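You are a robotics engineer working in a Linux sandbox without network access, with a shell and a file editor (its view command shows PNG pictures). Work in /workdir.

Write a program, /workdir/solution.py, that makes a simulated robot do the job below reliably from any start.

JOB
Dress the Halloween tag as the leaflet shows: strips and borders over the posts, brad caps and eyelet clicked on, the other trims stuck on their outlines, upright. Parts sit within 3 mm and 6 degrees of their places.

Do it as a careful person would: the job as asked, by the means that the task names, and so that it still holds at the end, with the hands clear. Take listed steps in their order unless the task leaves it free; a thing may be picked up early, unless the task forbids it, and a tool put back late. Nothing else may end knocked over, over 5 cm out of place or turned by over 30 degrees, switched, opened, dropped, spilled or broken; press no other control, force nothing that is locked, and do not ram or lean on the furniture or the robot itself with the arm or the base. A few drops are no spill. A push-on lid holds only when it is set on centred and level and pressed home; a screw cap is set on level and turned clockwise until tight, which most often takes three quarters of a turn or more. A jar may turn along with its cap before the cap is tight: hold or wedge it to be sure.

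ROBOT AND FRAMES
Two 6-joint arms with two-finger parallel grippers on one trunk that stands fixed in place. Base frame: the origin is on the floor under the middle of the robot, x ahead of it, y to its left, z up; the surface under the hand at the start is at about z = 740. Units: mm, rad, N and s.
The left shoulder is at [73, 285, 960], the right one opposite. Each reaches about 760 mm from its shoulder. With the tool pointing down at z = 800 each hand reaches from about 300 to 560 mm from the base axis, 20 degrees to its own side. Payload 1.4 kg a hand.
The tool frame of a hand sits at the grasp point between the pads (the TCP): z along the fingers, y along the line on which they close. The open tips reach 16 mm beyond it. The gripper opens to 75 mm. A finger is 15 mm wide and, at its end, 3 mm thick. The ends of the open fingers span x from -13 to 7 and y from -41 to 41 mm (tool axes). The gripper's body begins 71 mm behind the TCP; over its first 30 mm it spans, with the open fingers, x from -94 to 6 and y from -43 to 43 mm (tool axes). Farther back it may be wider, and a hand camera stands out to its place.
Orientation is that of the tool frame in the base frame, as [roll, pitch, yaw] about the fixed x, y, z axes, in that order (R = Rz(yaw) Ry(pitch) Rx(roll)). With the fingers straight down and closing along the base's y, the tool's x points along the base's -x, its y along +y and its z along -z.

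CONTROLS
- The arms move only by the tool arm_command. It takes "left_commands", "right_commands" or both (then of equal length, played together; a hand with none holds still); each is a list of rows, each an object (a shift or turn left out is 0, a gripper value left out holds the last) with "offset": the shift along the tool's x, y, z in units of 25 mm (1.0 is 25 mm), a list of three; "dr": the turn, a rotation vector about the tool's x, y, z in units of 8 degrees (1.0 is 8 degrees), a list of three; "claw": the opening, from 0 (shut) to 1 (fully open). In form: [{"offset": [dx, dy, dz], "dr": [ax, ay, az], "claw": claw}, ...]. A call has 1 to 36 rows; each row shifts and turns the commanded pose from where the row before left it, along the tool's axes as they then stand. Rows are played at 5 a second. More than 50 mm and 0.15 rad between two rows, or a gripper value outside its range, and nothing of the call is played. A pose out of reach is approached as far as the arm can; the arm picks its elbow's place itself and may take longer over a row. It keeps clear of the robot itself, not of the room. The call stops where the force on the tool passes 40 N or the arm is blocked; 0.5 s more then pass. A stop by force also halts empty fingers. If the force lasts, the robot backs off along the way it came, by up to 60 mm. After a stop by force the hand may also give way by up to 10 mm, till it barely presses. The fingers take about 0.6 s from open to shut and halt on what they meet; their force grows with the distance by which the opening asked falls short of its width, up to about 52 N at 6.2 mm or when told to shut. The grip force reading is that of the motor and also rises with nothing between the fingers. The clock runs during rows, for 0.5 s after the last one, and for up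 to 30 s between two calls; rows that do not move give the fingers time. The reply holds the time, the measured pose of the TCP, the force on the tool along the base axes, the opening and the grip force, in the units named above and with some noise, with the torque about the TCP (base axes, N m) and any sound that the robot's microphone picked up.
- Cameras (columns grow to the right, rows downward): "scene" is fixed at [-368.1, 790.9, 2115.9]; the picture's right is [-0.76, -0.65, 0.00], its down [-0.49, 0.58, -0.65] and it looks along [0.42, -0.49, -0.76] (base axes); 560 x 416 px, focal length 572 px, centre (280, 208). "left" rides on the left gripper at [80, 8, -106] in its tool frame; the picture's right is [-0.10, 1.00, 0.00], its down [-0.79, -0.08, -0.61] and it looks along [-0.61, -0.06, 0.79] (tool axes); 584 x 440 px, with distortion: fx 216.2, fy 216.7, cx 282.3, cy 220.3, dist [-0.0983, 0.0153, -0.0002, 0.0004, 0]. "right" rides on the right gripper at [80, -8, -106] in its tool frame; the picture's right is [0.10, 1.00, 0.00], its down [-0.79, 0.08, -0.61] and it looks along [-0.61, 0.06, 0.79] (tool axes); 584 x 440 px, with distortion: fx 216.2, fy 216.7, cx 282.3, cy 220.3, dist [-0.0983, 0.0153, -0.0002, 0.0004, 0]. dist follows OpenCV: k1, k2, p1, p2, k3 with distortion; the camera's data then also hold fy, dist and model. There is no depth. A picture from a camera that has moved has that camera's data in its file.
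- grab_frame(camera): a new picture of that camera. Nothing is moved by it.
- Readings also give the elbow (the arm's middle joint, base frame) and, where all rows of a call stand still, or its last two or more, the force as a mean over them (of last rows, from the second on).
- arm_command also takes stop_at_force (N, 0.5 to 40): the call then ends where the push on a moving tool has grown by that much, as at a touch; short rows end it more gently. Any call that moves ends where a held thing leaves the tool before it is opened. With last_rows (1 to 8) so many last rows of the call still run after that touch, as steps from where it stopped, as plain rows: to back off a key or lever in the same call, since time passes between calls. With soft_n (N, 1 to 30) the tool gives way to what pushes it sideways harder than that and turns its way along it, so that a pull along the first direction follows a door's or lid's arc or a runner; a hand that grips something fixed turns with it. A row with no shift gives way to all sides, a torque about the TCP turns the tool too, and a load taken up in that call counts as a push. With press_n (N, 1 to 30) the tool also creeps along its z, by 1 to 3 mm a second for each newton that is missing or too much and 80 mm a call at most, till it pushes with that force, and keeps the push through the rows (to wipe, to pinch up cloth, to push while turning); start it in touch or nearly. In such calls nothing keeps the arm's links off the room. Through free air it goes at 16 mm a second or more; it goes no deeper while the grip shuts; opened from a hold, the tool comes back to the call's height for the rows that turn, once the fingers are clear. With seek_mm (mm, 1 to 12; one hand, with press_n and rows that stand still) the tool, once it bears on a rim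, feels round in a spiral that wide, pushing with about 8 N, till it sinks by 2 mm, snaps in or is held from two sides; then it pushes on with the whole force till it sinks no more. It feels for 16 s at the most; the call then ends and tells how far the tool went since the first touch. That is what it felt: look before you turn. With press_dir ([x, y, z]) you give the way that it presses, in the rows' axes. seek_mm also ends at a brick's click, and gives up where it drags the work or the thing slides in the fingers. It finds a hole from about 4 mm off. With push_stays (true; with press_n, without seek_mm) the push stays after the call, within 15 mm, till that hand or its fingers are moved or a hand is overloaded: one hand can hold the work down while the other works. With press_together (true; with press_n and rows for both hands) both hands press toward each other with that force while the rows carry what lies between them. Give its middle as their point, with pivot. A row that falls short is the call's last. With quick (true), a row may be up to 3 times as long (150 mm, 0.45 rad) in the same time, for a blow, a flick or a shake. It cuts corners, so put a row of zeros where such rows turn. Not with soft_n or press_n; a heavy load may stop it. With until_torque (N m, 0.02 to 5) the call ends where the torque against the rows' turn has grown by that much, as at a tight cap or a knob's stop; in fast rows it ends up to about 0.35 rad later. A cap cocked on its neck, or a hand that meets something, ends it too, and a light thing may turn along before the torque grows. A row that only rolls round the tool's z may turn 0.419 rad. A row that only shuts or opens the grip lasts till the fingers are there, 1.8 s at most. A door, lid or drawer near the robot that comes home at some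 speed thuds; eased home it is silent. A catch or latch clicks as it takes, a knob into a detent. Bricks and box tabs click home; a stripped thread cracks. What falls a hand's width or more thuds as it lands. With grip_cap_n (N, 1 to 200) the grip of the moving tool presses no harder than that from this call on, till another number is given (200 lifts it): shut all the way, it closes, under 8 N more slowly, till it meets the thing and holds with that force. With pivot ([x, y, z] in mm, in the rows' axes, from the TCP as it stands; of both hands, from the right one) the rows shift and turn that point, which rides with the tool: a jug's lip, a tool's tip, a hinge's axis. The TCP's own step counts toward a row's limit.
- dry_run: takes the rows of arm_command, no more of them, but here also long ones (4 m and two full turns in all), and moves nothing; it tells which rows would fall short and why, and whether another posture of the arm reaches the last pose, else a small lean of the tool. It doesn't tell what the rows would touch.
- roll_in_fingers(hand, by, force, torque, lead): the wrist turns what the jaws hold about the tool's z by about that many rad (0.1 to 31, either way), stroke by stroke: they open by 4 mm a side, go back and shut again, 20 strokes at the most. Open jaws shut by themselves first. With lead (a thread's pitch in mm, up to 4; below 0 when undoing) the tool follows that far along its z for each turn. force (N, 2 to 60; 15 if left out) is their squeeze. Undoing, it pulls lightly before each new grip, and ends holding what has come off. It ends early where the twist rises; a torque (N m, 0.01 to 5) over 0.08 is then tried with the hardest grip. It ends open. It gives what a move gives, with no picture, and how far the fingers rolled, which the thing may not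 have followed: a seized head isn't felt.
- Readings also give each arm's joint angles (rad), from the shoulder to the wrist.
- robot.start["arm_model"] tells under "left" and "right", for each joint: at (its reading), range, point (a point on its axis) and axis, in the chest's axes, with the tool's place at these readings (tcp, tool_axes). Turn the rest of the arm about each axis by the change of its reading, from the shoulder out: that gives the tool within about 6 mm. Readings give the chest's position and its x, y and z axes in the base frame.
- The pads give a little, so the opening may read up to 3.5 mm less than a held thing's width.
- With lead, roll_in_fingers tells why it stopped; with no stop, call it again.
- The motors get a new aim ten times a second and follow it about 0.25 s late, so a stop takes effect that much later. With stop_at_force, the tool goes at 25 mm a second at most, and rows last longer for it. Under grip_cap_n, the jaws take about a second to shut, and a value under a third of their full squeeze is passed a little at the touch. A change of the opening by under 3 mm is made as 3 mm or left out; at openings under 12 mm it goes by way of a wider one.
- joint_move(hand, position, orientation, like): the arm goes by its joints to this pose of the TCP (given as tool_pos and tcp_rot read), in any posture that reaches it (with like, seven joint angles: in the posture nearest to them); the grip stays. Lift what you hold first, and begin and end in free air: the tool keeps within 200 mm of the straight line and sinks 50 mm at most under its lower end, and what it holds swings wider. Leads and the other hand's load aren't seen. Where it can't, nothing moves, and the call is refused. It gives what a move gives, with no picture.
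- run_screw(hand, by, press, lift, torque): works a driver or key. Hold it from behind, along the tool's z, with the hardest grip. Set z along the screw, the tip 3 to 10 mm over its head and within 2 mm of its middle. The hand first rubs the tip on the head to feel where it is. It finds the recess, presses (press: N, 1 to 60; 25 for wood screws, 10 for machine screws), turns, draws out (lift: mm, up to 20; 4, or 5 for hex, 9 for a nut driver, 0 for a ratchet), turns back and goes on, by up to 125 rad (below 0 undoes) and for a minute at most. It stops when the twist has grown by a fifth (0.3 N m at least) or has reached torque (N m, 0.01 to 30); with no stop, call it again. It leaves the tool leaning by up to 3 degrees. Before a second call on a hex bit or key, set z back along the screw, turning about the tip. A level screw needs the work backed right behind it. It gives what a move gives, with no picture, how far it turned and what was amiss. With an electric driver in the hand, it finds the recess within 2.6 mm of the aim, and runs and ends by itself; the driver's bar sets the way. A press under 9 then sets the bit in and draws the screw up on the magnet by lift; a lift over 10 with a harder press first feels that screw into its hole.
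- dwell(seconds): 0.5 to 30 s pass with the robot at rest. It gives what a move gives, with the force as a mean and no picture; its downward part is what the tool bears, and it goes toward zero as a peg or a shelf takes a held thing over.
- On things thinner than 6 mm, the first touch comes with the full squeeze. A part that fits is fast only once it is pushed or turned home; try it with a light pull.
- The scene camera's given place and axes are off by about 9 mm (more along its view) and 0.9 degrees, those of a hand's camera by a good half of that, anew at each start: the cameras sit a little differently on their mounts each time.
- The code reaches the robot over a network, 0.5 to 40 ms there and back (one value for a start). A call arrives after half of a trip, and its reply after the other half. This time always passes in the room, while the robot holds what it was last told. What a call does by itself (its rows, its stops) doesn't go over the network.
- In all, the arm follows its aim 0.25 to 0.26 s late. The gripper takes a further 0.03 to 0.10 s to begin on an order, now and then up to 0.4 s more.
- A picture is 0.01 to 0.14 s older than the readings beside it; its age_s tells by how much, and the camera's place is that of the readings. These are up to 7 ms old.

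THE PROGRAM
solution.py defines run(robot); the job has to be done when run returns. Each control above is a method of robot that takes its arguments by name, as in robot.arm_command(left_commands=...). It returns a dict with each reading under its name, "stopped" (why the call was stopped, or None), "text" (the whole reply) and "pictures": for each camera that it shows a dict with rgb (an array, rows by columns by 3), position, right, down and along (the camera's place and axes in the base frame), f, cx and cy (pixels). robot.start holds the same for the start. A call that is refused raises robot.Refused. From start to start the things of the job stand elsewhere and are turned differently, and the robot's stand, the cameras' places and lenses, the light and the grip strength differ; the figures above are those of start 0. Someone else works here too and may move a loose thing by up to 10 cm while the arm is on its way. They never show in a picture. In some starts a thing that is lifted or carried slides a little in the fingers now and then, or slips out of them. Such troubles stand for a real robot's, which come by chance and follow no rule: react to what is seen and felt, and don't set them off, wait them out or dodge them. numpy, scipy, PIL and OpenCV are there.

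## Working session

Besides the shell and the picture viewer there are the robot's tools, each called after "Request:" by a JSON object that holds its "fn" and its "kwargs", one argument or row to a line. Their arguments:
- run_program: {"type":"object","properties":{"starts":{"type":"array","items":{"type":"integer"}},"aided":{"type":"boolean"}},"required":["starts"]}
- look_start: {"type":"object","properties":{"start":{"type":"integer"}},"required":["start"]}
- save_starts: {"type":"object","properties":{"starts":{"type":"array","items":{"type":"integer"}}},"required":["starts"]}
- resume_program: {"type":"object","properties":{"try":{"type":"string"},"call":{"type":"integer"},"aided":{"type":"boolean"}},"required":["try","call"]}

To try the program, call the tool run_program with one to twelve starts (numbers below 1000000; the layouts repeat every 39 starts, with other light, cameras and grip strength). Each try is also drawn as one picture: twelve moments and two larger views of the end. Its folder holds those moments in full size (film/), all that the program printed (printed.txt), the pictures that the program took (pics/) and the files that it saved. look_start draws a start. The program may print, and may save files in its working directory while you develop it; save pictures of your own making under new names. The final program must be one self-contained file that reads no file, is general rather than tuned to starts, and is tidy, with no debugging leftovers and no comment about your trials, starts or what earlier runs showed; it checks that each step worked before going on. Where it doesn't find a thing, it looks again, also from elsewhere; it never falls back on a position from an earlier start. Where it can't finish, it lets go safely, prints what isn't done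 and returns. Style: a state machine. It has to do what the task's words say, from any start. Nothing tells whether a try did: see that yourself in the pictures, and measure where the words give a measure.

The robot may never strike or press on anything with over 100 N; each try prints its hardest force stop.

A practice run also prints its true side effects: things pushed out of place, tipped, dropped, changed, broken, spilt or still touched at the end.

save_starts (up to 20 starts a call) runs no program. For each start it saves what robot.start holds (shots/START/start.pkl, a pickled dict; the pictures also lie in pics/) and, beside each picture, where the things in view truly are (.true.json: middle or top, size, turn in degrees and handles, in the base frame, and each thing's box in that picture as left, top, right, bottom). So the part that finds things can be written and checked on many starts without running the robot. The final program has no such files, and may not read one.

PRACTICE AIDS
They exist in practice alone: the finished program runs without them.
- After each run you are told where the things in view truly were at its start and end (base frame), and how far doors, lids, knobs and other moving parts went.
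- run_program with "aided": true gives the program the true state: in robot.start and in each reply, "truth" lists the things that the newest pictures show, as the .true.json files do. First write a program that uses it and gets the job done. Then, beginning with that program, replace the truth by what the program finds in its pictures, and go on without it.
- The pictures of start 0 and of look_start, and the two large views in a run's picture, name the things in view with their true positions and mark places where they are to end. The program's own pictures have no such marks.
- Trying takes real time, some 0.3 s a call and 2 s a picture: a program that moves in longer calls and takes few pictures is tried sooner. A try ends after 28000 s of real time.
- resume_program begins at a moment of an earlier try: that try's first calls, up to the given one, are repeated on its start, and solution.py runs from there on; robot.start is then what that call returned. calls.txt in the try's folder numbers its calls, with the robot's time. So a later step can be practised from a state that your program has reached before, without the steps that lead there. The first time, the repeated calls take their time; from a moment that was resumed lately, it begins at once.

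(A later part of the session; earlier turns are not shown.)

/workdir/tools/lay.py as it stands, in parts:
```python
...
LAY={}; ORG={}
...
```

```bash
cd /workdir && cat src/d_arm.py src/e_room.py
```

```text
# ---------------------------------------------------------------- one arm

JOINT_LOW = np.array([-2.583, -1.536, 0.035, -1.536, 0.035, -2.059])
JOINT_HIGH = np.array([3.019, 2.059, 3.054, 1.536, 3.107, 2.059])
UPPER_ARM, FOREARM, ELBOW_BEND, WRIST, TOOL = 264.0, 252.24, 0.2402, 74.0, np.array([44.0, 0.0, 166.3])
ELBOW_LEAST = 0.55                                      # a straighter arm cannot be steered
TRAIL = np.array([2.8, 11.5, 3.5, 3, 4.5, 3.8]) * 1e-3  # how far friction holds each joint behind its aim
RELUCTANCE = np.array([50, 170, 50, 40, 40, 15])        # mm per rad: fine steering spares the stickiest joint
STIFFNESS = np.array([80, 80, 80, 10, 10, 10]) * 1e3    # N mm per rad
FULL_GAP = 75.0
TAG_GUESS = (465.0, 30.0, 753.0)                        # the middle of the work area, in the base frame
FINGERTIP = np.array([(0, 0, TIP)])

# What the readings do not tell: one vector of errors, learnt from pictures of the tag.
OFFSET, PLAY, SAG, BASE, MOUNT = slice(0, 6), slice(6, 12), slice(12, 15), slice(15, 21), slice(21, 27)
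ERROR_SIZES = np.r_[[0.04] * 6, [0.0015] * 6, [0.004] * 3, [80, 80, 10], [0.02, 0.02, 0.08], [3.5, 3.5, 6], [0.006] * 3]


def spin(axis, angle):
    c, s = math.cos(angle), math.sin(angle)
    return np.array([[[1, 0, 0], [0, c, -s], [0, s, c]], [[c, 0, s], [0, 1, 0], [-s, 0, c]],
                     [[c, -s, 0], [s, c, 0], [0, 0, 1]]][axis])


def tool_turn(yaw, tilt=0.0, roll=0.0):
    """Fingers down, then leant: tilt swings them away from the camera, roll lowers one of them."""
    return spin(2, yaw) @ spin(0, roll) @ spin(1, -tilt) @ np.diag([-1.0, 1.0, -1.0])


def links(sign, q):
    """The tool's pose in the base frame, and each joint's axis and a point on it."""
    turn = spin(2, sign * q[0])
    points, axes = [np.array([60.0, -300.0 * sign, 960.0])], [sign * EZ] + [turn[:, 1]] * 3
    points.append(points[0] + 20 * turn[:, 0])
    for angle, link in zip(q[1:4], ((0, 0, UPPER_ARM), (-60, 0, 245), (0, 0, WRIST))):
        turn = turn @ spin(1, angle)
        points.append(points[-1] + turn @ link)
    axes.append(sign * turn[:, 0])
    turn = turn @ spin(0, sign * (q[4] - math.pi / 2)) @ spin(2, sign * q[5])
    return frame(points[-1] + turn @ TOOL, turn), np.array(axes + [sign * turn[:, 2]]), np.array(points + points[-1:])


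def joints_of(sign, pose):
    """Joint angles for a tool pose in the base frame, or None when the arm is too short."""
    wrist = pose[:3, 3] - pose[:3, :3] @ TOOL - (60.0, -300.0 * sign, 960.0)
    heading = math.atan2(wrist[1], wrist[0])
    turn = spin(2, -heading) @ pose[:3, :3]
    pitch = (math.atan2(turn[0, 2], turn[2, 2]) + 1) % (2 * math.pi) - 1
    out, up = math.hypot(wrist[0], wrist[1]) - WRIST * math.sin(pitch) - 20, wrist[2] - WRIST * math.cos(pitch)
    bend = (out * out + up * up - UPPER_ARM ** 2 - FOREARM ** 2) / (2 * UPPER_ARM * FOREARM)
    if abs(bend) > 1:
        return None
    elbow = math.acos(bend)
    shoulder = math.atan2(out, up) - math.atan2(FOREARM * math.sin(elbow), UPPER_ARM + FOREARM * bend)
    return np.array([sign * heading, shoulder, elbow + ELBOW_BEND, pitch - shoulder - elbow - ELBOW_BEND,
                     math.pi / 2 - sign * math.asin(np.clip(turn[1, 2], -1, 1)),
                     sign * math.atan2(turn[1, 0], turn[1, 1])])


def weight_on_joints(q):
    """Rough gravity torque on shoulder, elbow and wrist, N m."""
    lean = np.sin(np.cumsum(q[1:4]) - (0, ELBOW_BEND, 0))
    return np.cumsum((lean * (8.5, 5.0, 1.0))[::-1])[::-1]


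@functools.lru_cache(64)
def about_shoulder(sign, *six):
    hub = frame((60.0, -300.0 * sign, 960.0))
    return hub @ twist(np.array(six)) @ inv(hub)


def camera_given(picture):
    u, _, v = np.linalg.svd(np.array([picture["right"], picture["down"], picture["along"]]).T)
    return frame(picture["position"], u @ v)


class Arm:
    """Moves one hand to true poses in the tag's frame, and learns its own errors from what it sees."""

    def __init__(self, robot, side):
        self.robot, self.side, self.sign = robot, side, -1 if side == "left" else 1
        self.errors, self.cov = np.zeros(len(ERROR_SIZES)), np.diag(ERROR_SIZES ** 2)
        self.from_base = inv(frame(TAG_GUESS))
        self.q, self.aim_known, self.parked = None, True, False
        self.note(robot.start)
        self.aim = self.q.copy()
        self.given_mount = inv(links(self.sign, self.q)[0]) @ camera_given(robot.start["pictures"][side])

    def note(self, reply):
        side = self.side
        self.reply = reply
        self.gap, self.squeeze = reply[side + "_finger_gap"], reply[side + "_finger_force"]
        self.moved_to(frame(reply[side + "_tool_pos"], Rotation.from_euler("xyz", reply[side + "_tcp_rot"]).as_matrix()))

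    def moved_to(self, reading):
        """Take a new reading; the play of each joint is forgotten as it turns."""
        q = joints_of(self.sign, reading)
        if q is None:
            q = np.delete(self.reply[self.side + "_joint angles"], 2)
        if self.q is not None:
            keep = np.ones(len(self.errors))
            keep[PLAY] = 0.9 * np.exp(-abs(q - self.q) / 0.3)
            self.errors *= keep
            self.cov = self.cov * np.outer(keep, keep) + np.diag((1 - keep ** 2) * ERROR_SIZES ** 2)
        self.q = q

    def joint_errors(self, q, errors):
        return errors[OFFSET] + errors[PLAY] + np.r_[0, errors[SAG] * weight_on_joints(q), 0, 0]

    def base(self, errors=None):
        """The base frame as this arm finds it."""
        return self.from_base @ about_shoulder(self.sign, *(self.errors if errors is None else errors)[BASE])

    def pose_at(self, q, errors=None):
        errors = self.errors if errors is None else errors
        return self.base(errors) @ links(self.sign, q + self.joint_errors(q, errors))[0]

    def mount(self, errors=None):
        return self.given_mount @ twist((self.errors if errors is None else errors)[MOUNT])

    @property
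    def pose(self):
        return self.pose_at(self.q)

    def joints_for(self, pose, margin=0.0):
        """The readings at which the tool truly has this pose, or None where it is out of reach."""
        q = joints_of(self.sign, inv(self.base()) @ pose)
        if q is None:
            return None
        q = q - self.joint_errors(q, self.errors)
        within = (q > JOINT_LOW + margin).all() and (q < JOINT_HIGH - margin).all() and q[2] > ELBOW_LEAST - 0.15 + 2 * margin
        return q if within else None

    def rates(self, points, q):
        """How points that ride with the tool move with each joint: points by axes by joints."""
        tool, axes, pivots = links(self.sign, q)
        return np.cross(axes, carry(tool, points)[:, None] - pivots).transpose(0, 2, 1)

    def camera(self, errors=None):
        return self.pose_at(self.q, errors) @ self.mount(errors)

    def doubt(self, place):
        """For a pose that follows from the errors: its rates of change with them, and its covariance."""
        back, steps = inv(place(self.errors)), ERROR_SIZES * 1e-3
        rate = np.array([untwist(back @ place(self.errors + step)) for step in np.diag(steps)]).T / steps
        return rate, rate @ self.cov @ rate.T + spread(0.1, 0.03)

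    def learn(self, place, pose, cov):
        """Take in that such a pose has turned out to be this one, with this covariance."""
        rate, doubt = self.doubt(place)
        gain = self.cov @ rate.T @ np.linalg.inv(doubt)
        for _ in range(3):
            self.errors = self.errors + gain @ untwist(inv(place(self.errors)) @ pose)
        self.cov = self.cov - gain @ (doubt - cov) @ gain.T

    def snap(self):
        picture = self.robot.grab_frame(camera=self.side)["pictures"][self.side]
        self.moved_to(camera_given(picture) @ inv(self.given_mount))
        view = View(picture)
        view.pose = self.camera()
        view.blockers = hand_blockers(self.pose, self.gap)
        return view

    def see_fingers(self, picture):
        """Learn how the camera sits on its mount from the open fingers in its picture."""
        def place(errors):
            return inv(self.mount(errors))

        view, shape, doubt = View(picture), finger_shape(self.gap), self.doubt(place)[1]
        guess = place(self.errors)
        fit = max((view.fit(shape, guess, doubt, 14, frame(EZ * depth) @ guess) for depth in (0, -7, 7)),
                  key=lambda fit: fit.score)
        if fit.score > 0.45:
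            self.learn(place, fit.pose, fit.cov)
        return fit.score > 0.45

    def see_tag(self, view, search=False, learn=True):
        """Correct the view's pose, and the errors, by the tag in the picture."""
        def place(errors):
            return inv(self.camera(errors))

        doubt = self.doubt(place)[1]
        reach = np.clip(2 + 2 * math.sqrt(doubt[:3, :3].trace()), 4, 10)
        starts = [None]
        if search:
            starts += [view.fit(TAG_BODY, pose, spread(15, 4), 10).pose
                       for pose in view.scan(TAG_BODY, np.zeros(2), search, 0, np.arange(-15, 16, 3) * DEG, 3.0)]
        fit = max((view.fit(TAG, np.eye(4), doubt, reach if start is None else 4, start) for start in starts),
                  key=lambda fit: fit.count)
        if fit.score < 0.4 or fit.count < 40:
            return None
        correction = inv(fit.pose)
        if learn:
            self.learn(place, inv(correction @ view.pose), fit.cov)
        view.pose = correction @ view.pose
        view.blockers = hand_blockers(view.pose @ inv(self.mount()), self.gap) + view.blockers[5:]
        return fit

    def row(self, start, end):
        step = untwist(inv(links(self.sign, start)[0]) @ links(self.sign, end)[0])
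        return {"offset": (step[:3] / 25).tolist(), "dr": (step[3:] / (8 * DEG)).tolist()}

    def allows(self, goals):
        """Whether the robot itself would let the arm go through these joint angles."""
        goals = [self.aim, *goals[::-1 - len(goals) // 36][::-1]]
        rows = [self.row(a, b) for a, b in zip(goals, goals[1:])]
        try:
            return "every row is in reach" in self.robot.dry_run(**{self.side + "_commands": rows})["text"]
        except self.robot.Refused:
            return False

    def play(self, aims, gap=None, **options):
        """Send the arm through these joint aims, as rows that keep within a row's limits."""
        rows, self.sounds, self.parked = [], "", False
        for aim in aims:
            whole = self.row(self.aim, aim)
            count = int(max(norm(whole["offset"]) / 1.7, norm(whole["dr"]) / 0.92, abs(aim - self.aim).max() / 0.16)) + 1
            steps = np.linspace(self.aim, aim, count + 1)
            rows += [self.row(a, b) for a, b in zip(steps, steps[1:])]
            self.aim = np.array(aim)
        if gap is not None:
            rows[0]["claw"] = float(np.clip(gap / FULL_GAP, 0, 1))
        for first in range(0, len(rows), 36):
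            self.note(self.robot.arm_command(**{self.side + "_commands": rows[first:first + 36]}, **options))
            self.sounds += "".join(line for line in self.reply["text"].splitlines() if line.startswith("heard"))
            if self.reply["stopped"]:
                self.aim, self.aim_known = self.q.copy(), False
                return False
        return True

    def renew_aim(self):
        """After a stop, tell the robot the aim in full.  For free air only."""
        if not self.aim_known:
            pose = links(self.sign, self.aim)[0]
            with contextlib.suppress(self.robot.Refused):
                self.note(self.robot.joint_move(hand=self.side, position=pose[:3, 3].tolist(),
                                                orientation=Rotation.from_matrix(pose[:3, :3]).as_euler("xyz").tolist()))
                self.aim_known = not self.reply["stopped"]

    def follow(self, goals, gap=None, rest=0):
        """Go through these joint angles, each joint aiming ahead by what its friction costs."""
        path = np.array([self.q, *goals])
        index = np.arange(len(path))
        ahead = path[np.minimum(index + 2, index[-1])] - path[np.maximum(index - 2, 0)]
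        aims = path + TRAIL * np.clip(ahead / 3e-3, -1, 1)
        return self.play([*aims, *[aims[-1]] * rest], gap)

    def line_to(self, pose, pitch):
        """Joint angles along the straight way to a pose, as far as it is in reach."""
        start = self.pose
        count = int(max(norm(pose[:3, 3] - start[:3, 3]) / pitch, norm(rotvec(inv(start) @ pose)) / 0.06)) + 1
        goals = (self.joints_for(blend(start, pose, (k + 1) / count)) for k in range(count))
        return [q for q in goals if q is not None] or [self.q]

    def glide(self, pose, pitch=2.5, rest=0):
        return self.follow(self.line_to(pose, pitch), rest=rest)

    def miss(self, pose, points):
        """How far points of the tool are from where this pose puts them: sideways and in height."""
        apart = carry(self.pose, points) - carry(pose, points)
        return np.linalg.norm(apart[:, :2], axis=1).max(), abs(apart[:, 2]).max()

    def steer(self, pose, points=FINGERTIP, sideways=1.0, height=1.0, tries=4):
        """Correct the pose in small steps until these points of the tool are close enough."""
        points = np.r_[points, points.mean(0) + 10 * np.r_[np.eye(3), -np.eye(3)]]
        for _ in range(tries):
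            if (np.array(self.miss(pose, points[:-6])) < (sideways, height)).all():
                return True
            wanted = (carry(pose, points) - carry(self.pose, points)).ravel()
            rates = (self.base()[:3, :3] @ self.rates(points, self.q)).reshape(-1, 6)
            step = np.linalg.solve(rates.T @ rates + np.diag(RELUCTANCE ** 2) * len(points), rates.T @ wanted)
            if not self.follow([self.q + step]):
                break
        return False

    def push(self, point, forces):
        """Press down at this point of the tool with each force in turn: the soft joints are the spring."""
        give = -self.rates(np.array([point]), self.q)[0, 2] / STIFFNESS
        return self.play([self.q + give * force for force in forces])

    def grip(self, gap, force=None):
        options = {} if force is None else {"grip_cap_n": force}
        return self.play([self.aim] * 2, gap, **options)


# ---------------------------------------------------------------- keeping clear

def blocks(half_x, half_y, top, *centres):
    return [prism(box(-half_x, half_x, -half_y, half_y) + centre, BOARD_Z, top) for centre in pairs(*centres)]


# What is built onto the board: the tag with its posts and its nest, and the stands that the parts come on.
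FIXTURES = [prism(BOARD, TABLE_Z, BOARD_Z), prism(TAG_OUTLINE, BOARD_Z, 0),
            *(prism(ring(2.5, 8, post), 0, POST_HEIGHT) for post in POSTS),
            *blocks(11, 3, 0, 65, 63, 65, -63, -82, 63, -82, -63), *blocks(3, 10, 0, 123, 24, 123, -24, -123, 24, -123, -24),
            *blocks(5, 5, STAND_Z, 60, 105, 60, -105, -60, 105, -60, -105), *blocks(6, 6, STAND_Z, 35, 200, 35, 260),
            *blocks(10.5, 6, STAND_Z, 100, 200, 100, 260), *blocks(21, 32, STAND_Z, -40, 230),
            *blocks(3, 11, STAND_Z, -124, 230), *blocks(9, 12, STAND_Z, 95, -190, 95, -270),
            *blocks(9, 9, STAND_Z, 20, -170, 20, -230, 20, -290), *blocks(10, 10, STAND_Z, -60, -230)]
LEAFLET_FOOT, LEAFLET_LEAN, LEAFLET_TOP, LEAFLET_HALF_WIDTH = 164, 25 * DEG, 262, 215
LEAFLET = pairs(0, -13, 128, 262, 200, -13).repeat(2, 0)
LEAFLET = np.c_[LEAFLET[:, 0] + LEAFLET_FOOT, [LEAFLET_HALF_WIDTH, -LEAFLET_HALF_WIDTH] * 3, LEAFLET[:, 1]]
FLOOR = at_height(box(-600, TABLE_FRONT, -700, 700), TABLE_Z)
SHELF_CORNER = (146, 0, 890)        # the upper front edge of the robot's own shoulder plate, in the base frame
BODY_ROOM = 4.0


def skin(rings, pitch):
    """Points round a body that is given as rectangles: z, x range, y range."""
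    return np.concatenate([edge(box(*cut[1:]), cut[0], LIGHT, pitch)[:, :3] for cut in rings] +
                          [at_height(box(*cut[1:]), cut[0]) for cut in rings])


def finger_rings(*levels):
    return [[np.interp(-z, -FINGER_CUTS[:, 0], column) for column in FINGER_CUTS.T] for z in levels]


FINGER_SKIN = np.r_[skin(finger_rings(TIP, 12, 9, 6, 3, 0), 3.5), skin(finger_rings(-4, -8, -13, -18, -24, -32), 7)]
BODY_SKIN = np.r_[skin([(-43, -92, 8, -36, 36), (-64, -94, 11, -45, 45), (-125, -94, 11, -45, 45), (-190, -94, 11, -45, 45)], 18),
                  skin([(z, 66, 102, -24, 24) for z in (-97, -138)], 10)]


@functools.lru_cache(256)
def finger_points(gap):
    return np.r_[FINGER_SKIN + EY * gap / 2, (FINGER_SKIN + EY * gap / 2) * (1, -1, 1)]


class Relief:
    """The heights of all that a hand must keep off, as maps with cells of 1 mm."""

    CORNER, CELLS = np.array([-520, -700]), (880, 1400)

    def __init__(self, bodies, base):
        heights = np.full(self.CELLS, TABLE_Z, np.float32)
        for corners in sorted(bodies, key=lambda corners: corners[:, 2].max()):
            outline = np.round((corners[:, :2] - self.CORNER)[:, ::-1] * 8).astype(np.int32)
            cv2.fillConvexPoly(heights, cv2.convexHull(outline), float(corners[:, 2].max()), shift=3)
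        self.highest = float(heights.max())
        x, y = (np.arange(count) + low for count, low in zip(self.CELLS, self.CORNER))
        slope = np.minimum((x[x > LEAFLET_FOOT] - LEAFLET_FOOT) / math.tan(LEAFLET_LEAN) + TABLE_Z + 10, LEAFLET_TOP)
        heights[np.ix_(x > LEAFLET_FOOT, abs(y) < LEAFLET_HALF_WIDTH)] = slope[:, None]
        shelf = carry(base, SHELF_CORNER)
        heights[x < shelf[0]] = shelf[2]
        self.maps = [heights] + [cv2.dilate(heights, cv2.getStructuringElement(cv2.MORPH_ELLIPSE, (size, size)))
                                 for size in (3, 11)]

    def height(self, points, margin=0):
        """The ground under points; margin 1 and 2 take in what stands up to 1 and 5 mm aside."""
        cells = np.clip(np.round(np.asarray(points)[..., :2] - self.CORNER).astype(int), 0, np.array(self.CELLS) - 1)
        return self.maps[margin][cells[..., 0], cells[..., 1]]

    def over(self, points, margin):
        return float((points[:, 2] - self.height(points, margin)).min())

    def room(self, tool, gap, margin=1):
        """How far the hand could sink from this pose before it touches."""
        return min(self.over(carry(tool, finger_points(round(gap))), margin), self.over(carry(tool, BODY_SKIN), 2) - BODY_ROOM)


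def raised(tool, points, level):
    """The tool lifted until none of these points that ride with it is under the level."""
    return shifted(tool, EZ * max(0.0, level - carry(tool, points)[:, 2].min()))


def route(arm, relief, start, goal, gap, load=np.zeros((0, 3))):
    """Joint angles that lead from one pose over everything to another, or None."""
    points = np.r_[finger_points(round(gap))[::3], BODY_SKIN, load]
    level = relief.highest + 12

    def leg(a, b):
        ends = arm.joints_for(a), arm.joints_for(b)
        if ends[0] is None or ends[1] is None:
            return None
        count = int(max(norm(b[:3, 3] - a[:3, 3]) / 28, abs(ends[1] - ends[0]).max() / 0.085, norm(rotvec(inv(a) @ b)) / 0.085)) + 2
        goals = []
        for time in np.arange(1, count + 1) / count:
            share = time - math.sin(2 * math.pi * time) / (4 * math.pi)
            swung = arm.pose_at(ends[0] + (ends[1] - ends[0]) * share)
            straight = frame(a[:3, 3] + (b[:3, 3] - a[:3, 3]) * share, swung[:3, :3])
            for pose in (raised(straight, points, level), raised(swung, points, level)):
                q = arm.joints_for(pose)
                if q is not None and relief.over(carry(pose, points), 2) > 3:
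                    break
            else:
                return None
            goals.append(q)
        return goals

    first, last = raised(start, points, level), raised(goal, points, level)
    hubs = [arm.base() @ frame((x, -arm.sign * y, z), tool_turn(arm.sign * yaw * DEG, 10 * DEG))
            for x, y, z, yaw in ((360, 230, 850, 15), (330, 300, 940, 0), (340, 100, 900, 35))]
    for stops in ([], *([hub] for hub in hubs), *([shifted(first, EZ * 70), hub, shifted(last, EZ * 70)] for hub in hubs)):
        stops = [first, *stops, last]
        legs = [leg(a, b) for a, b in zip(stops, stops[1:])]
        if None not in legs:
            rise = [arm.joints_for(blend(start, first, share)) for share in (0.1, 0.25, 0.5, 0.8, 1, 1)]
            fall = [arm.joints_for(blend(last, goal, share)) for share in (0.4, 0.75, 1)]
            goals = rise * int(first[2, 3] > start[2, 3] + 4) + sum(legs, []) + fall * int(last[2, 3] > goal[2, 3] + 1)
            return [q for q in goals if q is not None]
    return None
```

```bash
cd /workdir && cat src/f_bench.py dev/e12.py; ls dev tools runs
```

```text
# ---------------------------------------------------------------- what lies where

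STANDS = [(STRIP, 0, 105), (STRIP, 0, -105), (PUMPKINS, 100, 230), (BONES, 35, 230), (CAT, -40, 230), (BAT, -124, 230),
          (POISON, 95, -190), (VENOM, 95, -270)]
PALE_FIXTURES = [corners for corners in FIXTURES if corners[:, 2].max() == STAND_Z] + [LEAFLET, FLOOR]


def top_of(corners):
    return float(corners[:, 2].max()), cv2.convexHull(np.float32(corners[:, :2]))


FIXTURE_TOPS = [top_of(corners) for corners in FIXTURES if corners[:, 2].max() < POST_HEIGHT]


def tipped(degrees, heading=0.0):
    """The turn that leans a part's axis so far toward this heading."""
    return rot(EZ * heading) @ rot(EY * degrees * DEG)


def lean_of(pose):
    return math.acos(np.clip(pose[2, 2], -1, 1))


# How a round part may rest: its lean in degrees, the headings to try, whether it is propped on something,
# and the handicap of that guess.
RESTS = [(CAP, 0, 1, False, 0), (CAP, 180, 1, False, 0), (CAP, 90, 12, False, 0.08),
         (EYELET, 92, 24, False, 0), (EYELET, 120, 12, True, 0.12), (EYELET, 65, 12, True, 0.15),
         (EYELET, 0, 1, False, 0.2), (EYELET, 180, 1, False, 0.2),
         *((kind, *rest) for kind in ROSETTES
           for rest in ((0, 1, False, 0), (25, 8, True, 0.06), (180, 1, False, 0.12), (90, 8, False, 0.12)))]


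def sighted(eye, point, height):
    """Where the line of sight through a point has this height."""
    return eye + (point - eye) * (eye[2] - height) / (eye[2] - point[2])


def resting_doubt(pose, sideways, propped, yaw=15.0):
    """Covariance, in its own axes, of a thing that lies level or else is propped on something."""
    own = np.kron(np.eye(2), pose[:3, :3].T)
    height, lean = (3.0, 20.0) if propped else (0.5, 1.0)
    return own @ spread((sideways, sideways, height), (lean, lean, yaw)) @ own.T


@dataclass(eq=False)
class Item:
    """One part of the kit, where it was last seen."""
    kind: Kind
    pose: np.ndarray
    distance: float = 0.0       # from how far
    placed: bool = False
    trouble: int = 0            # tries that have failed with it

    @property
    def middle(self):
        return carry(self.pose, self.kind.middle)

    def corners(self):
        return [carry(self.pose, body.corners) for body in self.kind.bodies]


class Bench:
    """The parts that have been found, kept up to date from each picture."""

    def __init__(self):
        self.items = []

    def loose(self, kind):
        return [item for item in self.items if item.kind is kind and not item.placed]

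    def bodies(self, but=None):
        return FIXTURES + [corners for item in self.items if item is not but for corners in item.corners()]

    def blockers(self, but=None):
        return [(body, item.pose) for item in self.items if item is not but for body in item.kind.bodies]

    def ground(self, point, but=None):
        """The height of what would bear a thing at this point."""
        flats = [corners for item in self.items if item is not but and not item.kind.round for corners in item.corners()]
        tops = FIXTURE_TOPS + [top_of(corners) for corners in flats]
        spot = float(point[0]), float(point[1])
        return max([TABLE_Z] + [height for height, outline in tops if cv2.pointPolygonTest(outline, spot, False) > 0])

    def grounds_along(self, eye, point, above):
        """The levels on which a thing may lie whose middle, so far above them, is on this line of sight."""
        def near(level):
            spot = sighted(eye, point, level + above)
            return {round(self.ground(spot[:2] + offset)) for offset in ring(3, 4)}

        met = set.union(*map(near, (TABLE_Z, BOARD_Z, STAND_Z)))
        return [level for level in met if level in near(level)] or [min(met)]

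    def identify(self, view, hue, point):
        """The round part that best explains a patch of this hue: how well, its kind and its fit; or None."""
        eye, guesses, results = view.pose[:3, 3], [], []
        pale = PALE_FIXTURES + [corners for item in self.items if not item.kind.round for corners in item.corners()]
        for level in self.grounds_along(eye, point, 7):
            portrait = Portrait(view, sighted(eye, point, level + 7), hue, pale)
            for kind, lean, count, propped, handicap in RESTS:
                if kind.hue == hue and portrait.share_seen > 0.85:
                    turns = [tipped(lean, 2 * math.pi * k / count) for k in range(count)]
                    share, middle, turn = max(((*portrait.match(kind, turn), turn) for turn in turns), key=first)
                    middle = sighted(eye, middle, level + ((kind.middle - kind.corners) @ turn[2]).max())
                    guesses.append((share - handicap, kind, frame(middle - turn @ kind.middle, turn), propped))
        for merit, kind, guess, propped in guesses:
            if merit > max(0.4, max(map(first, guesses)) - 0.15):
                reach = np.clip(2 * view.scale(guess[:3, 3]), 2.5, 8)
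                fit = view.fit(kind.shape, guess, resting_doubt(guess, 2.0, propped), reach)
                if fit.score > 0.3 and merit + 0.5 * fit.score > 0.85:
                    results.append((merit + 0.5 * fit.score, kind, fit))
        return max(results, key=first, default=None)
import pickle,os,re,sys,time
np.set_printoptions(precision=1,suppress=True,linewidth=200)
LOG=[]
def P(p,yaw=0,tilt=0,roll=0): return frame(p,tool_turn(yaw*DEG,tilt*DEG,roll*DEG))
def rec(arm,view,tag,**k):
    LOG.append(dict(side=arm.side,tag=tag,rgb=view.rgb.astype(np.uint8),focal=view.focal,centre=view.centre,dist=view.dist,pose=view.pose.copy(),q=arm.q.copy(),gap=arm.gap,tool=arm.pose,mount=arm.mount(),**k))
def look(arm,tag,search=False,v=None,**k):
    v=v or arm.snap(); before=v.pose.copy(); f=arm.see_tag(v,search); rec(arm,v,tag,tagfit=f and (f.score,f.count),before=before,**k); return f
def go(arm,pose,gap=None,check=True):
    rel=Relief(FIXTURES+[prism(ring(5),0,18)],arm.base())
    for k in range(12):
        if arm.joints_for(pose,.06) is not None and rel.room(pose,gap or arm.gap)>3:
            g=route(arm,rel,arm.pose,pose,max(arm.gap,gap or 0))
            if g and arm.allows(g):
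                ok=arm.follow(g,gap,rest=1)
                if not ok: print('STOP',arm.reply['stopped'])
                return True
            elif g: print('not allowed',arm.side,(inv(arm.base())@pose)[:3,3],arm.robot.dry_run(**{arm.side+'_commands':[arm.row(a,b) for a,b in zip([arm.aim]+g[::-1-len(g)//36][::-1],g[::-1-len(g)//36][::-1])]})['text'][:200])
            else: print('no route',arm.side,arm.pose[:3,3],pose[:3,3])
        if not check: return False
        home=carry(arm.base(),(350,-220*arm.sign,880)); pose=shifted(pose,unit(home-pose[:3,3])*18)
    return False
def park(arm): go(arm,arm.base()@P((250,-480*arm.sign,960),-25*arm.sign,10))
def run(robot):
    n=int(re.search(r'start(\d+)',os.getcwd()).group(1)); sys.path.insert(0,'/workdir/tools')
    from lay import LAY,ORG
    things=[(t['name'],np.array(t['centre'])-ORG[n%39],t) for t in LAY[n%39]]
    L,R=Arm(robot,'left'),Arm(robot,'right')
    try:
        for arm in (L,R):
            ok=arm.see_fingers(robot.start['pictures'][arm.side]); v=View(robot.start['pictures'][arm.side]); v.pose=arm.camera(); v.blockers=hand_blockers(arm.pose,75)
            arm.seen=look(arm,'start',200,v) is not None; print(arm.side,ok,arm.seen,end='; ')
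        for arm,other in ((R,L),(L,R)):
            park(other); s=-arm.sign
            if not arm.seen:
                for b,yaw in (((340,150*s,920),-25*s),((380,200*s,900),-60*s),((340,40*s,920),0)):
                    go(arm,arm.base()@P(b,yaw,10))
                    if look(arm,'seek',200): break
            for k,(p,y,t,r) in enumerate((((-70,150*s,140),-10*s,-5,0),((-100,170*s,80),-85*s,5,0),((0,30*s,55),-60*s,20,0),((-20,30*s,55),0,15,0),((-40,10*s,55),-35*s,-10,15*s))):
                go(arm,P(p,y,t,r)); look(arm,'cal',60 if k<2 else False)
            if arm is R:
                for p,y,t in (((-110,-260,100),-65,-5),((60,-300,100),0,15)):
                    go(arm,P(p,y,t)); look(arm,'extra')
                todo=[x for x in things if x[0] in('brad cap','tufted eyelet') or x[0]=='paper rosette']
            else: todo=[x for x in things if x[0] in('chipboard bat',)]
            for name,c,t in sorted(todo,key=lambda x:x[1][1]):
                b=carry(inv(arm.base()),c); h=math.degrees(math.atan2(b[1]+300*arm.sign,b[0]-60))
                for dy,tl in ((20,10),(20,25),(60,10),(-60,10),(0,40),(90,0),(-90,0)):
                    Rm=tool_turn((h+dy)*DEG,tl*DEG)
                    if go(arm,frame(c+EZ*28-Rm@(0,0,11),Rm),36,False): look(arm,'over '+name,true=c,thing=t); break
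                else: print('cannot see',name,b)
    finally: pickle.dump(LOG,open('log.pkl','wb'))
    print('tag fits',[d['tagfit'][1] if d['tagfit'] else 0 for d in LOG])
dev:
e10.py
e11.py
e12.py
e2.py
e3.py
e4.py
e5.py
e6.py
e7.py
e8.py
e9.py
state.py
x1.py
x2.py
xlib.py

runs:
002_start1
004_start0
005_start0
006_start0
007_start0
007_start1
007_start39
008_start0
008_start1
008_start39
009_start0
010_start0
010_start1
011_start0
012_start0
013_start0
014_start0
015_start0
016_start0
017_start0
018_start0
019_start0
020_start0
021_start0
022_start0
023_start0
023_start117
023_start156
023_start195
023_start234
023_start273
023_start39
023_start78
024_start0
024_start1
024_start2
024_start3
025_start1
026_start1
026_start2
026_start5
026_start6
027_start12
027_start16
027_start2
027_start20
027_start22
027_start31
027_start4
027_start7
028_start4
029_start4

tools:
__pycache__
ba.py
ba2.py
ba3.py
ba4.py
ba5.py
c1.py
c2.py
col.py
crop.py
data.py
fing.py
fr.py
fr2.py
fr3.py
kfit.py
kin.py
lay.py
lib.py
m1.py
m2.py
m3.py
mont.py
mos.py
p1.py
p2.py
p3.py
p4.py
plt.py
r1.py
sc.py
show.py
t1.py
t2.py
t3.py
t4.py
t5.py
t6.py
t7.py
t8.py
tab.py
vis.py
```

```bash
cd /workdir && cat dev/e11.py; echo ------; cat dev/e10.py
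```

```text
np.set_printoptions(precision=1,suppress=True,linewidth=220,formatter={'float':lambda v:'%6.1f'%v})
def jm(arm,aim):
    T=links(arm.sign,aim)[0]; t=arm.reply['t']
    arm.note(arm.robot.joint_move(hand=arm.side,position=T[:3,3].tolist(),orientation=Rotation.from_matrix(T[:3,:3]).as_euler('xyz').tolist())); arm.aim=aim.copy(); return arm.reply['t']-t
def run(robot):
    R=Arm(robot,'right'); wake(R,robot)
    move(R,P((0,-120,60),20,15),shake=True); base=R.q.copy(); print(base.round(2).tolist())
    u=np.array([1,1,1,-1,1,1])*1e-3
    for k in (0,15,20,22,24,26,28,28,28,10,0,-2,-4,-6,-6,-20,-22):
        q0=R.q.copy(); dt=jm(R,base+u*k); print('jm',k,'%.1f'%dt,'dq',(R.q-q0)*1e3,'lag',(R.aim-R.q)*1e3,R.reply['stopped'])
    print(R.reply['text'][:600])
    for k in (0,15,20,22,24,26,28,28.01,28.02,28.03,10,0,-2,-4,-6):
        q0=R.q.copy(); R.play([base+u*k]); print('row',k,'dq',(R.q-q0)*1e3,'lag',(R.aim-R.q)*1e3)
------
import os,re
REC=[]
def jm(arm,aim,what):
    T=links(arm.sign,aim)[0]; t=arm.reply['t']; q0,a0=arm.q.copy(),arm.aim.copy()
    try: arm.note(arm.robot.joint_move(hand=arm.side,position=T[:3,3].tolist(),orientation=Rotation.from_matrix(T[:3,:3]).as_euler('xyz').tolist())); arm.aim=aim.copy()
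    except arm.robot.Refused as e: print('refused',what,arm.pose[:3,3],str(e)[:200])
    REC.append(dict(what=what,side=arm.side,q0=q0,a0=a0,q=arm.q.copy(),a=arm.aim.copy(),n=round((arm.reply['t']-t)*10))); return q0
def err(arm,pose): return arm.pose[:3,3]+arm.pose[:3,2]*TIP-carry(pose,(0,0,TIP))
H=np.array([4,12.5,3.5,2.5,6,5])*1e-3
def run(robot):
    n=int(re.search(r'start(\d+)',os.getcwd()).group(1)); mode=n%2; rng=np.random.default_rng(n//4)
    L,R=Arm(robot,'left'),Arm(robot,'right'); out=[]
    wake(L,robot); wake(R,robot)
    try:
      for arm,other in ((L,R),(R,L)):
        park(other); s=-arm.sign
        for k in range(7):
            while True:
                pose=P((rng.uniform(-120,90),s*rng.uniform(-50,250),45),-s*rng.choice([0,40,90]),rng.choice([0,10,20,35])); q=arm.joints_for(pose)
                if q is not None and (q>JOINT_LOW+.1).all() and (q<JOINT_HIGH-.1).all() and q[2]>.7: break
            try: move(arm,shifted(pose,EZ*9),via=60)
            except RuntimeError: continue
            es=[err(arm,shifted(pose,EZ*9))]; bias=np.zeros(6)
            def go(pose,what):
                nonlocal bias
                goal=arm.joints_for(pose); miss=goal-arm.q; way=np.where(abs(miss)>.7e-3,np.sign(miss),0)
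                aim=goal+way*H+(bias if mode else 0)-(0 if what=='steer' else 0)*miss
                q0=jm(arm,aim,what); es.append(err(arm,pose))
                if what=='steer': bias+=.6*(goal-arm.q)*(way!=0)
            go(pose,'sink')
            for t in range(5): go(pose,'steer')
            go(shifted(pose,-EZ*2.5),'last')
            out.append(es)
      if n==1:
        park(L); move(R,P((0,-80,100),0,10),shake=True); look(R,'x',60); move(R,P((-10,0,50),0,10),shake=True); look(R,'x')
        for z in (30,24,20,18,17,16,15): jm(R,R.joints_for(P((-10,0,z),0,10))+H*(0,1,0,0,0,0),'low'); print(z,R.pose[:3,3],REC[-1]['n'])
        move(R,P((-10,0,50),0,10))
    finally: pickle.dump((REC,out),open('ctl.pkl','wb'))
    E=np.array(out); print('mode',mode,'side',np.sqrt((E[...,:2]**2).sum(-1).mean(0)),'z',np.sqrt((E[...,2]**2).mean(0)))
```

```bash
cd /workdir && cat tools/lib.py tools/data.py tools/lay.py tools/p2.py tools/show.py; python3 -c "
import sys; sys.path.insert(0,'tools')
from lay import *
for t in LAY[2]: print(t)
print(ORG[2])
"
```

```text
import sys,glob,pickle,time
sys.path.insert(0,'/workdir/tools')
src=''.join(open(f).read() for f in sorted(glob.glob('/workdir/src/*.py')))
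open('/workdir/tmp/_lib.py','w').write(src)
exec(compile(src,'/workdir/tmp/_lib.py','exec'))
np.set_printoptions(precision=2,suppress=True,linewidth=200)
def save(f,im): cv2.imwrite(f,np.clip(im,0,255).astype(np.uint8)[...,::-1] if im.ndim==3 else np.clip(im,0,255).astype(np.uint8))
def draw(view,items,s=3,crop=None,reach=1.5):
    im=cv2.resize(np.clip(view.rgb,0,255).astype(np.uint8),None,fx=s,fy=s,interpolation=cv2.INTER_CUBIC); allp=[]
    for shape,pose in items:
        rows=view.probes(shape,pose)
        if not len(rows): continue
        off,_,con,us=view.measure(rows,pose,reach); px=view.project(carry(pose,rows[:,:3])); allp.append(px)
        for p,o,c,u in zip(px,off,con,us):
            col=(0,255,0) if abs(o)<.8 and c>shape.contrast*.7 else (255,0,0) if u else (0,128,255)
            cv2.circle(im,tuple(int(round(v)) for v in ((p+.5)*s-.5)*4),4,col,-1,cv2.LINE_AA,2)
    if crop is not None:
        if len(crop)==2:
            c=np.concatenate(allp).mean(0) if allp else (292,150); x0=int(np.clip(c[0]-crop[0]/2,0,584-crop[0])); y0=int(np.clip(c[1]-crop[1]/2,0,440-crop[1])); crop=(x0,y0,x0+crop[0],y0+crop[1])
        im=im[crop[1]*s:crop[3]*s,crop[0]*s:crop[2]*s].copy()
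    return im
def sheet(f,ims,cols):
    h=max(i.shape[0] for i in ims); w=max(i.shape[1] for i in ims); rows=-(-len(ims)//cols); M=np.zeros((rows*h,cols*w,3),np.uint8)
    for k,i in enumerate(ims): M[k//cols*h:k//cols*h+i.shape[0],k%cols*w:k%cols*w+i.shape[1]]=np.clip(i,0,255)
    save(f,M)
def label(im,t):
    im=np.ascontiguousarray(im); cv2.putText(im,str(t),(3,13),0,.45,(0,0,0),3); cv2.putText(im,str(t),(3,13),0,.45,(0,255,255),1); return im
def given(d):
    U,_,V=np.linalg.svd(np.array([d['right'],d['down'],d['along']]).T); return frame(d['position'],U@V)
def mkview(d):
    v=View(dict(rgb=d['rgb'],f=d['focal'][0],fy=d['focal'][1],cx=d['centre'][0]+.5,cy=d['centre'][1]+.5,dist=d['dist'])); v.pose=d['pose'].copy(); return v
gam=lambda im,g=.6:255*(np.clip(im,0,255)/255.)**g
big=lambda im,s:cv2.resize(np.asarray(im,np.float32),None,fx=s,fy=s,interpolation=cv2.INTER_CUBIC)
def planeview(v,origin,a,b,ra,rb,s,step=10,g=.6,marks=True):
    """columns along a (range ra), rows along b (range rb, increasing upward)"""
    A=np.arange(ra[0],ra[1],1/s); B=np.arange(rb[1],rb[0],-1/s)
    P=np.asarray(origin,float)+A[None,:,None]*np.asarray(a,float)+B[:,None,None]*np.asarray(b,float)
    m=np.ascontiguousarray(gam(v.sample(v.project(P)),g).astype(np.uint8))
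    if marks: gridon(m,ra,rb,s,step)
    return m
def gridon(m,ra,rb,s,step=10):
    for x in range(-(-ra[0]//step)*step,ra[1],step):
        c=int(round((x-ra[0])*s)); cv2.putText(m,str(x),(c-8,10),0,.35,(0,255,255),1)
        for y in range(-(-rb[0]//step)*step,rb[1],step):
            r=int(round((rb[1]-y)*s)); cv2.drawMarker(m,(c,r),(0,255,255),0,3); cv2.putText(m,str(y),(1,r+4),0,.35,(0,255,255),1)
    return m
# dataset of survey pictures with true things (tag frame)
from lay import LAY,ORG
MOVED={(20,(438,-180)):(404,-137),(31,(540,-320)):(601,-329)}
def things_of(s):
    out=[]; ros=0
    T=LAY[s%39]
    for t in T:
        c=np.array(t['centre'],float); moved=(s,(int(c[0]),int(c[1]))) in MOVED
        out.append(dict(name=t['name'],c=c-ORG[s%39],tilt=t['tilt'],yaw=t['yaw'],moved=moved))
        if moved: out.append(dict(out[-1],c=np.r_[MOVED[s,(int(c[0]),int(c[1]))],c[2]]-ORG[s%39]))
    R=sorted([t for t in out if 'ros' in t['name']],key=lambda t:-t['c'][1])
    return out
def pictures(starts=(2,4,7,12,16,20,22,31),run='027'):
    for s in starts:
        T=things_of(s)
        for k,d in enumerate(pickle.load(open(f'/workdir/runs/{run}_start{s}/log.pkl','rb'))):
            if (s,k) in ((4,12),(4,14)) or (d['tag'] in('start','seek') and not d['tagfit']): continue
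            v=mkview(d); v.blockers=hand_blockers(d['pose']@inv(d['mount']),d['gap'])
            yield s,k,d,v,T
import json,pickle,numpy as np
LAY={}; ORG={}
for s in range(39):
    th={}
    for cam in('scene','left','right'):
        for t in json.load(open(f'/workdir/shots/{s}/pics/000_{cam}.true.json'))['things']: th[(t['name'],tuple(t['centre']))]=t
    LAY[s]=list(th.values())
    c=[t for t in LAY[s] if 'cat' in t['name']][0]['centre']; ORG[s]=np.array([c[0]+40,c[1]-230,753.])
if __name__=='__main__':
  for s,T in LAY.items():
    o=ORG[s]
    f=lambda t:'%d,%d,%d'%tuple(np.array(t['centre'])-o)+(' t%d'%t['tilt'] if t['tilt']>3 and 'eyelet' not in t['name'] else '')+(' y%d t%d'%(t['yaw'],t['tilt']) if 'eyelet' in t['name'] else '')
    print(s,o[:2].astype(int),'R:',' | '.join(f(t) for t in T if 'rosette' in t['name']),' C:',' | '.join(f(t) for t in T if 'cap' in t['name']),' E:',' | '.join(f(t) for t in T if 'eyelet' in t['name']))
exec(open('/workdir/tools/lib.py').read()); exec(open('/workdir/tools/data.py').read())
HUES=[GOLD_HUE]+[k.hue for k in ROSETTES]
B=Bench(); B.items=[Item(k,flat(x,y,3)) for k,x,y in STANDS]
known={h:[c for i in B.items if i.kind.hue==h for c in i.corners()]+[LEAFLET,FLOOR]+FIXTURES[2:6]*(h==GOLD_HUE) for h in HUES}
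R_=[];false=[];tt=0;n=0; ims=[]
far=float(sys.argv[1])
for s,k,d,v,T in pictures():
    F=v.patches(known); eye=v.pose[:3,3]
    R=[t for t in T if any(w in t['name'] for w in('cap','ros','eye'))]
    for h,p in F:
        if norm(p-eye)>far: continue
        t0=time.time(); r=B.identify(v,h,p); tt+=time.time()-t0; n+=1
        t=min(R,key=lambda t:angle_between(p-eye,t['c']-eye)); dist=norm(t['c']-eye)
        if r is None: continue
        r=(r[1],r[2],r[0])
        if r[2]<float(sys.argv[2]): r=None
        if angle_between(p-eye,t['c']-eye)*dist>14 or (h==GOLD_HUE)==('ros' in t['name']):
            false.append((s,k,HUES.index(h),*p[:2].round(),r and (r[0].name,'%.2f %.2f'%(r[1].score,r[2])))); continue
        if r is None:
            R_.append((dist,0,0,0,0,s,k,t['name'],t['tilt'],None,None))
            if dist<230: c=v.project(p); ims.append(label(big(cv2.getRectSubPix(d['rgb'],(54,54),tuple(map(float,c))),3).clip(0,255).astype(np.uint8),f'{s}.{k} none'))
            continue
        kind,f,sh=r; c=carry(f.pose,EZ*(11 if kind is EYELET else kind.height/2)); ok=kind.name.split()[-1]==t['name'].split()[-1]
        R_.append((dist,1,ok and abs(lean_of(f.pose)/DEG-t['tilt'])<15,norm(c-t['c']),sh,s,k,t['name'],t['tilt'],kind.name,round(lean_of(f.pose)/DEG)))
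        if (not R_[-1][2] or R_[-1][3]>4.5) and dist<230: v2=mkview(d); v2.blockers=v.blockers; ims.append(label(draw(v2,[(kind.shape,f.pose)],3,(54,54)),f'{s}.{k} {kind.name[:3]} {R_[-1][-1]}/{t["tilt"]} e{R_[-1][3]:.0f}'))
print('ms',tt/n*1e3,n); print('false',len(false),['%d.%d h%d %d,%d '%f[:5]+str(f[-1]) for f in false if f[-1]][:12])
for w in('cap','ros','eye'):
  M=np.array([r[:5] for r in R_ if w in r[7]],float)
  for lo,hi in((0,170),(170,230),(230,300),(300,450)):
    m=M[(M[:,0]>lo)&(M[:,0]<=hi)]; g=m[m[:,2]>0]
    if len(g): print(w,lo,hi,len(m),'found',int(m[:,1].sum()),'right',len(g),'err med %.1f max %.1f score med %.2f min %.2f'%(np.median(g[:,3]),g[:,3].max(),np.median(g[:,4]),g[:,4].min()))
print(' '.join('%d.%d:%s%d>%s%s'%(r[5],r[6],r[7].split()[-1][:3],r[8],r[9] and r[9][:3],r[10]) for r in R_ if not r[2] and r[0]<230))
if ims: sheet('/workdir/tmp/a.png',ims[:40],8)
exec(open('/workdir/tools/lib.py').read())
# show.py run pattern cols [x0 y0 x1 y1 scale]
import re
L=pickle.load(open(glob.glob('/workdir/runs/%s/log.pkl'%sys.argv[1])[0],'rb')); pat=sys.argv[2]; cols=int(sys.argv[3]); c=[float(a) for a in sys.argv[4:]] or [0,0,584,280,1]
x0,y0,x1,y1=map(int,c[:4]); ims=[label(big(gam(d['rgb'][y0:y1,x0:x1],.7),c[4]).clip(0,255).astype(np.uint8),'%d %s %s'%(k,d['side'][0],d['tag'])) for k,d in enumerate(L) if re.search(pat,'%d %s %s'%(k,d['side'],d['tag']))]
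print(len(ims)); sheet('/workdir/tmp/a.png',ims[:24],cols)
{'name': 'glitter strip', 'centre': [490.0, 190.0, 757.0], 'size': [14.0, 204.0, 3.0], 'yaw': -90.0, 'tilt': 0, 'foot_top_z': [756.0, 759.0], 'box': [400, 198, 452, 268]}
{'name': 'glitter strip', 'centre': [490.0, -20.0, 757.0], 'size': [14.0, 204.0, 3.0], 'yaw': -90.0, 'tilt': 0, 'foot_top_z': [756.0, 759.0], 'box': [306, 180, 340, 265]}
{'name': 'pumpkin border', 'centre': [590.0, 315.0, 757.0], 'size': [120.0, 29.0, 3.0], 'yaw': -90.0, 'tilt': 0, 'foot_top_z': [756.0, 759.0], 'box': [421, 270, 466, 283]}
{'name': 'bone border', 'centre': [525.0, 315.0, 757.0], 'size': [120.0, 20.0, 3.0], 'yaw': -90.0, 'tilt': 0, 'foot_top_z': [756.0, 759.0], 'box': [436, 252, 484, 265]}
{'name': 'cat picture', 'centre': [450.0, 315.0, 759.0], 'size': [76.0, 54.0, 5.0], 'yaw': -90.0, 'tilt': 0, 'foot_top_z': [756.0, 761.0], 'box': [460, 221, 508, 247]}
{'name': 'poison label', 'centre': [585.0, -105.0, 760.0], 'size': [37.0, 30.0, 7.0], 'yaw': -90.0, 'tilt': 0, 'foot_top_z': [756.0, 763.0], 'box': [262, 253, 280, 264]}
{'name': 'venom label', 'centre': [585.0, -185.0, 760.0], 'size': [37.0, 25.0, 7.0], 'yaw': -90.0, 'tilt': 0, 'foot_top_z': [756.0, 763.0], 'box': [224, 249, 242, 260]}
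{'name': 'paper rosette', 'centre': [452.0, -98.0, 755.0], 'size': [23.0, 23.0, 13.0], 'yaw': 87.0, 'tilt': 0, 'foot_top_z': [748.0, 761.0], 'box': [276, 198, 289, 212]}
{'name': 'paper rosette', 'centre': [516.0, -198.0, 763.0], 'size': [23.0, 23.0, 13.0], 'yaw': -167.0, 'tilt': 0, 'foot_top_z': [756.0, 769.0], 'box': [220, 222, 233, 235]}
{'name': 'paper rosette', 'centre': [464.0, -166.0, 755.0], 'size': [23.0, 23.0, 13.0], 'yaw': 69.0, 'tilt': 0, 'foot_top_z': [748.0, 761.0], 'box': [237, 200, 252, 213]}
{'name': 'chipboard bat', 'centre': [366.0, 315.0, 760.0], 'size': [35.0, 12.0, 7.0], 'yaw': -90.0, 'tilt': 0, 'foot_top_z': [756.0, 763.0], 'box': [506, 197, 522, 204]}
{'name': 'brad cap', 'centre': [282.0, 155.0, 746.0], 'size': [16.0, 16.0, 12.0], 'yaw': -19.0, 'tilt': 0, 'foot_top_z': [740.0, 752.0], 'box': [455, 127, 470, 141]}
{'name': 'brad cap', 'centre': [389.0, -58.0, 754.0], 'size': [16.0, 16.0, 12.0], 'yaw': -45.0, 'tilt': 0, 'foot_top_z': [748.0, 760.0], 'box': [308, 171, 318, 182]}
{'name': 'brad cap', 'centre': [291.0, 67.0, 746.0], 'size': [16.0, 16.0, 12.0], 'yaw': 45.0, 'tilt': 180, 'foot_top_z': [740.0, 752.0], 'box': [403, 121, 417, 135]}
{'name': 'brad cap', 'centre': [645.0, -286.0, 746.0], 'size': [16.0, 16.0, 12.0], 'yaw': -41.0, 'tilt': 0, 'foot_top_z': [740.0, 752.0]}
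{'name': 'tufted eyelet', 'centre': [460.0, -282.0, 749.0], 'size': [18.0, 18.0, 31.0], 'yaw': -87.0, 'tilt': 92, 'foot_top_z': [737.0, 760.0], 'box': [175, 186, 187, 205]}
[490.  85. 753.]
```

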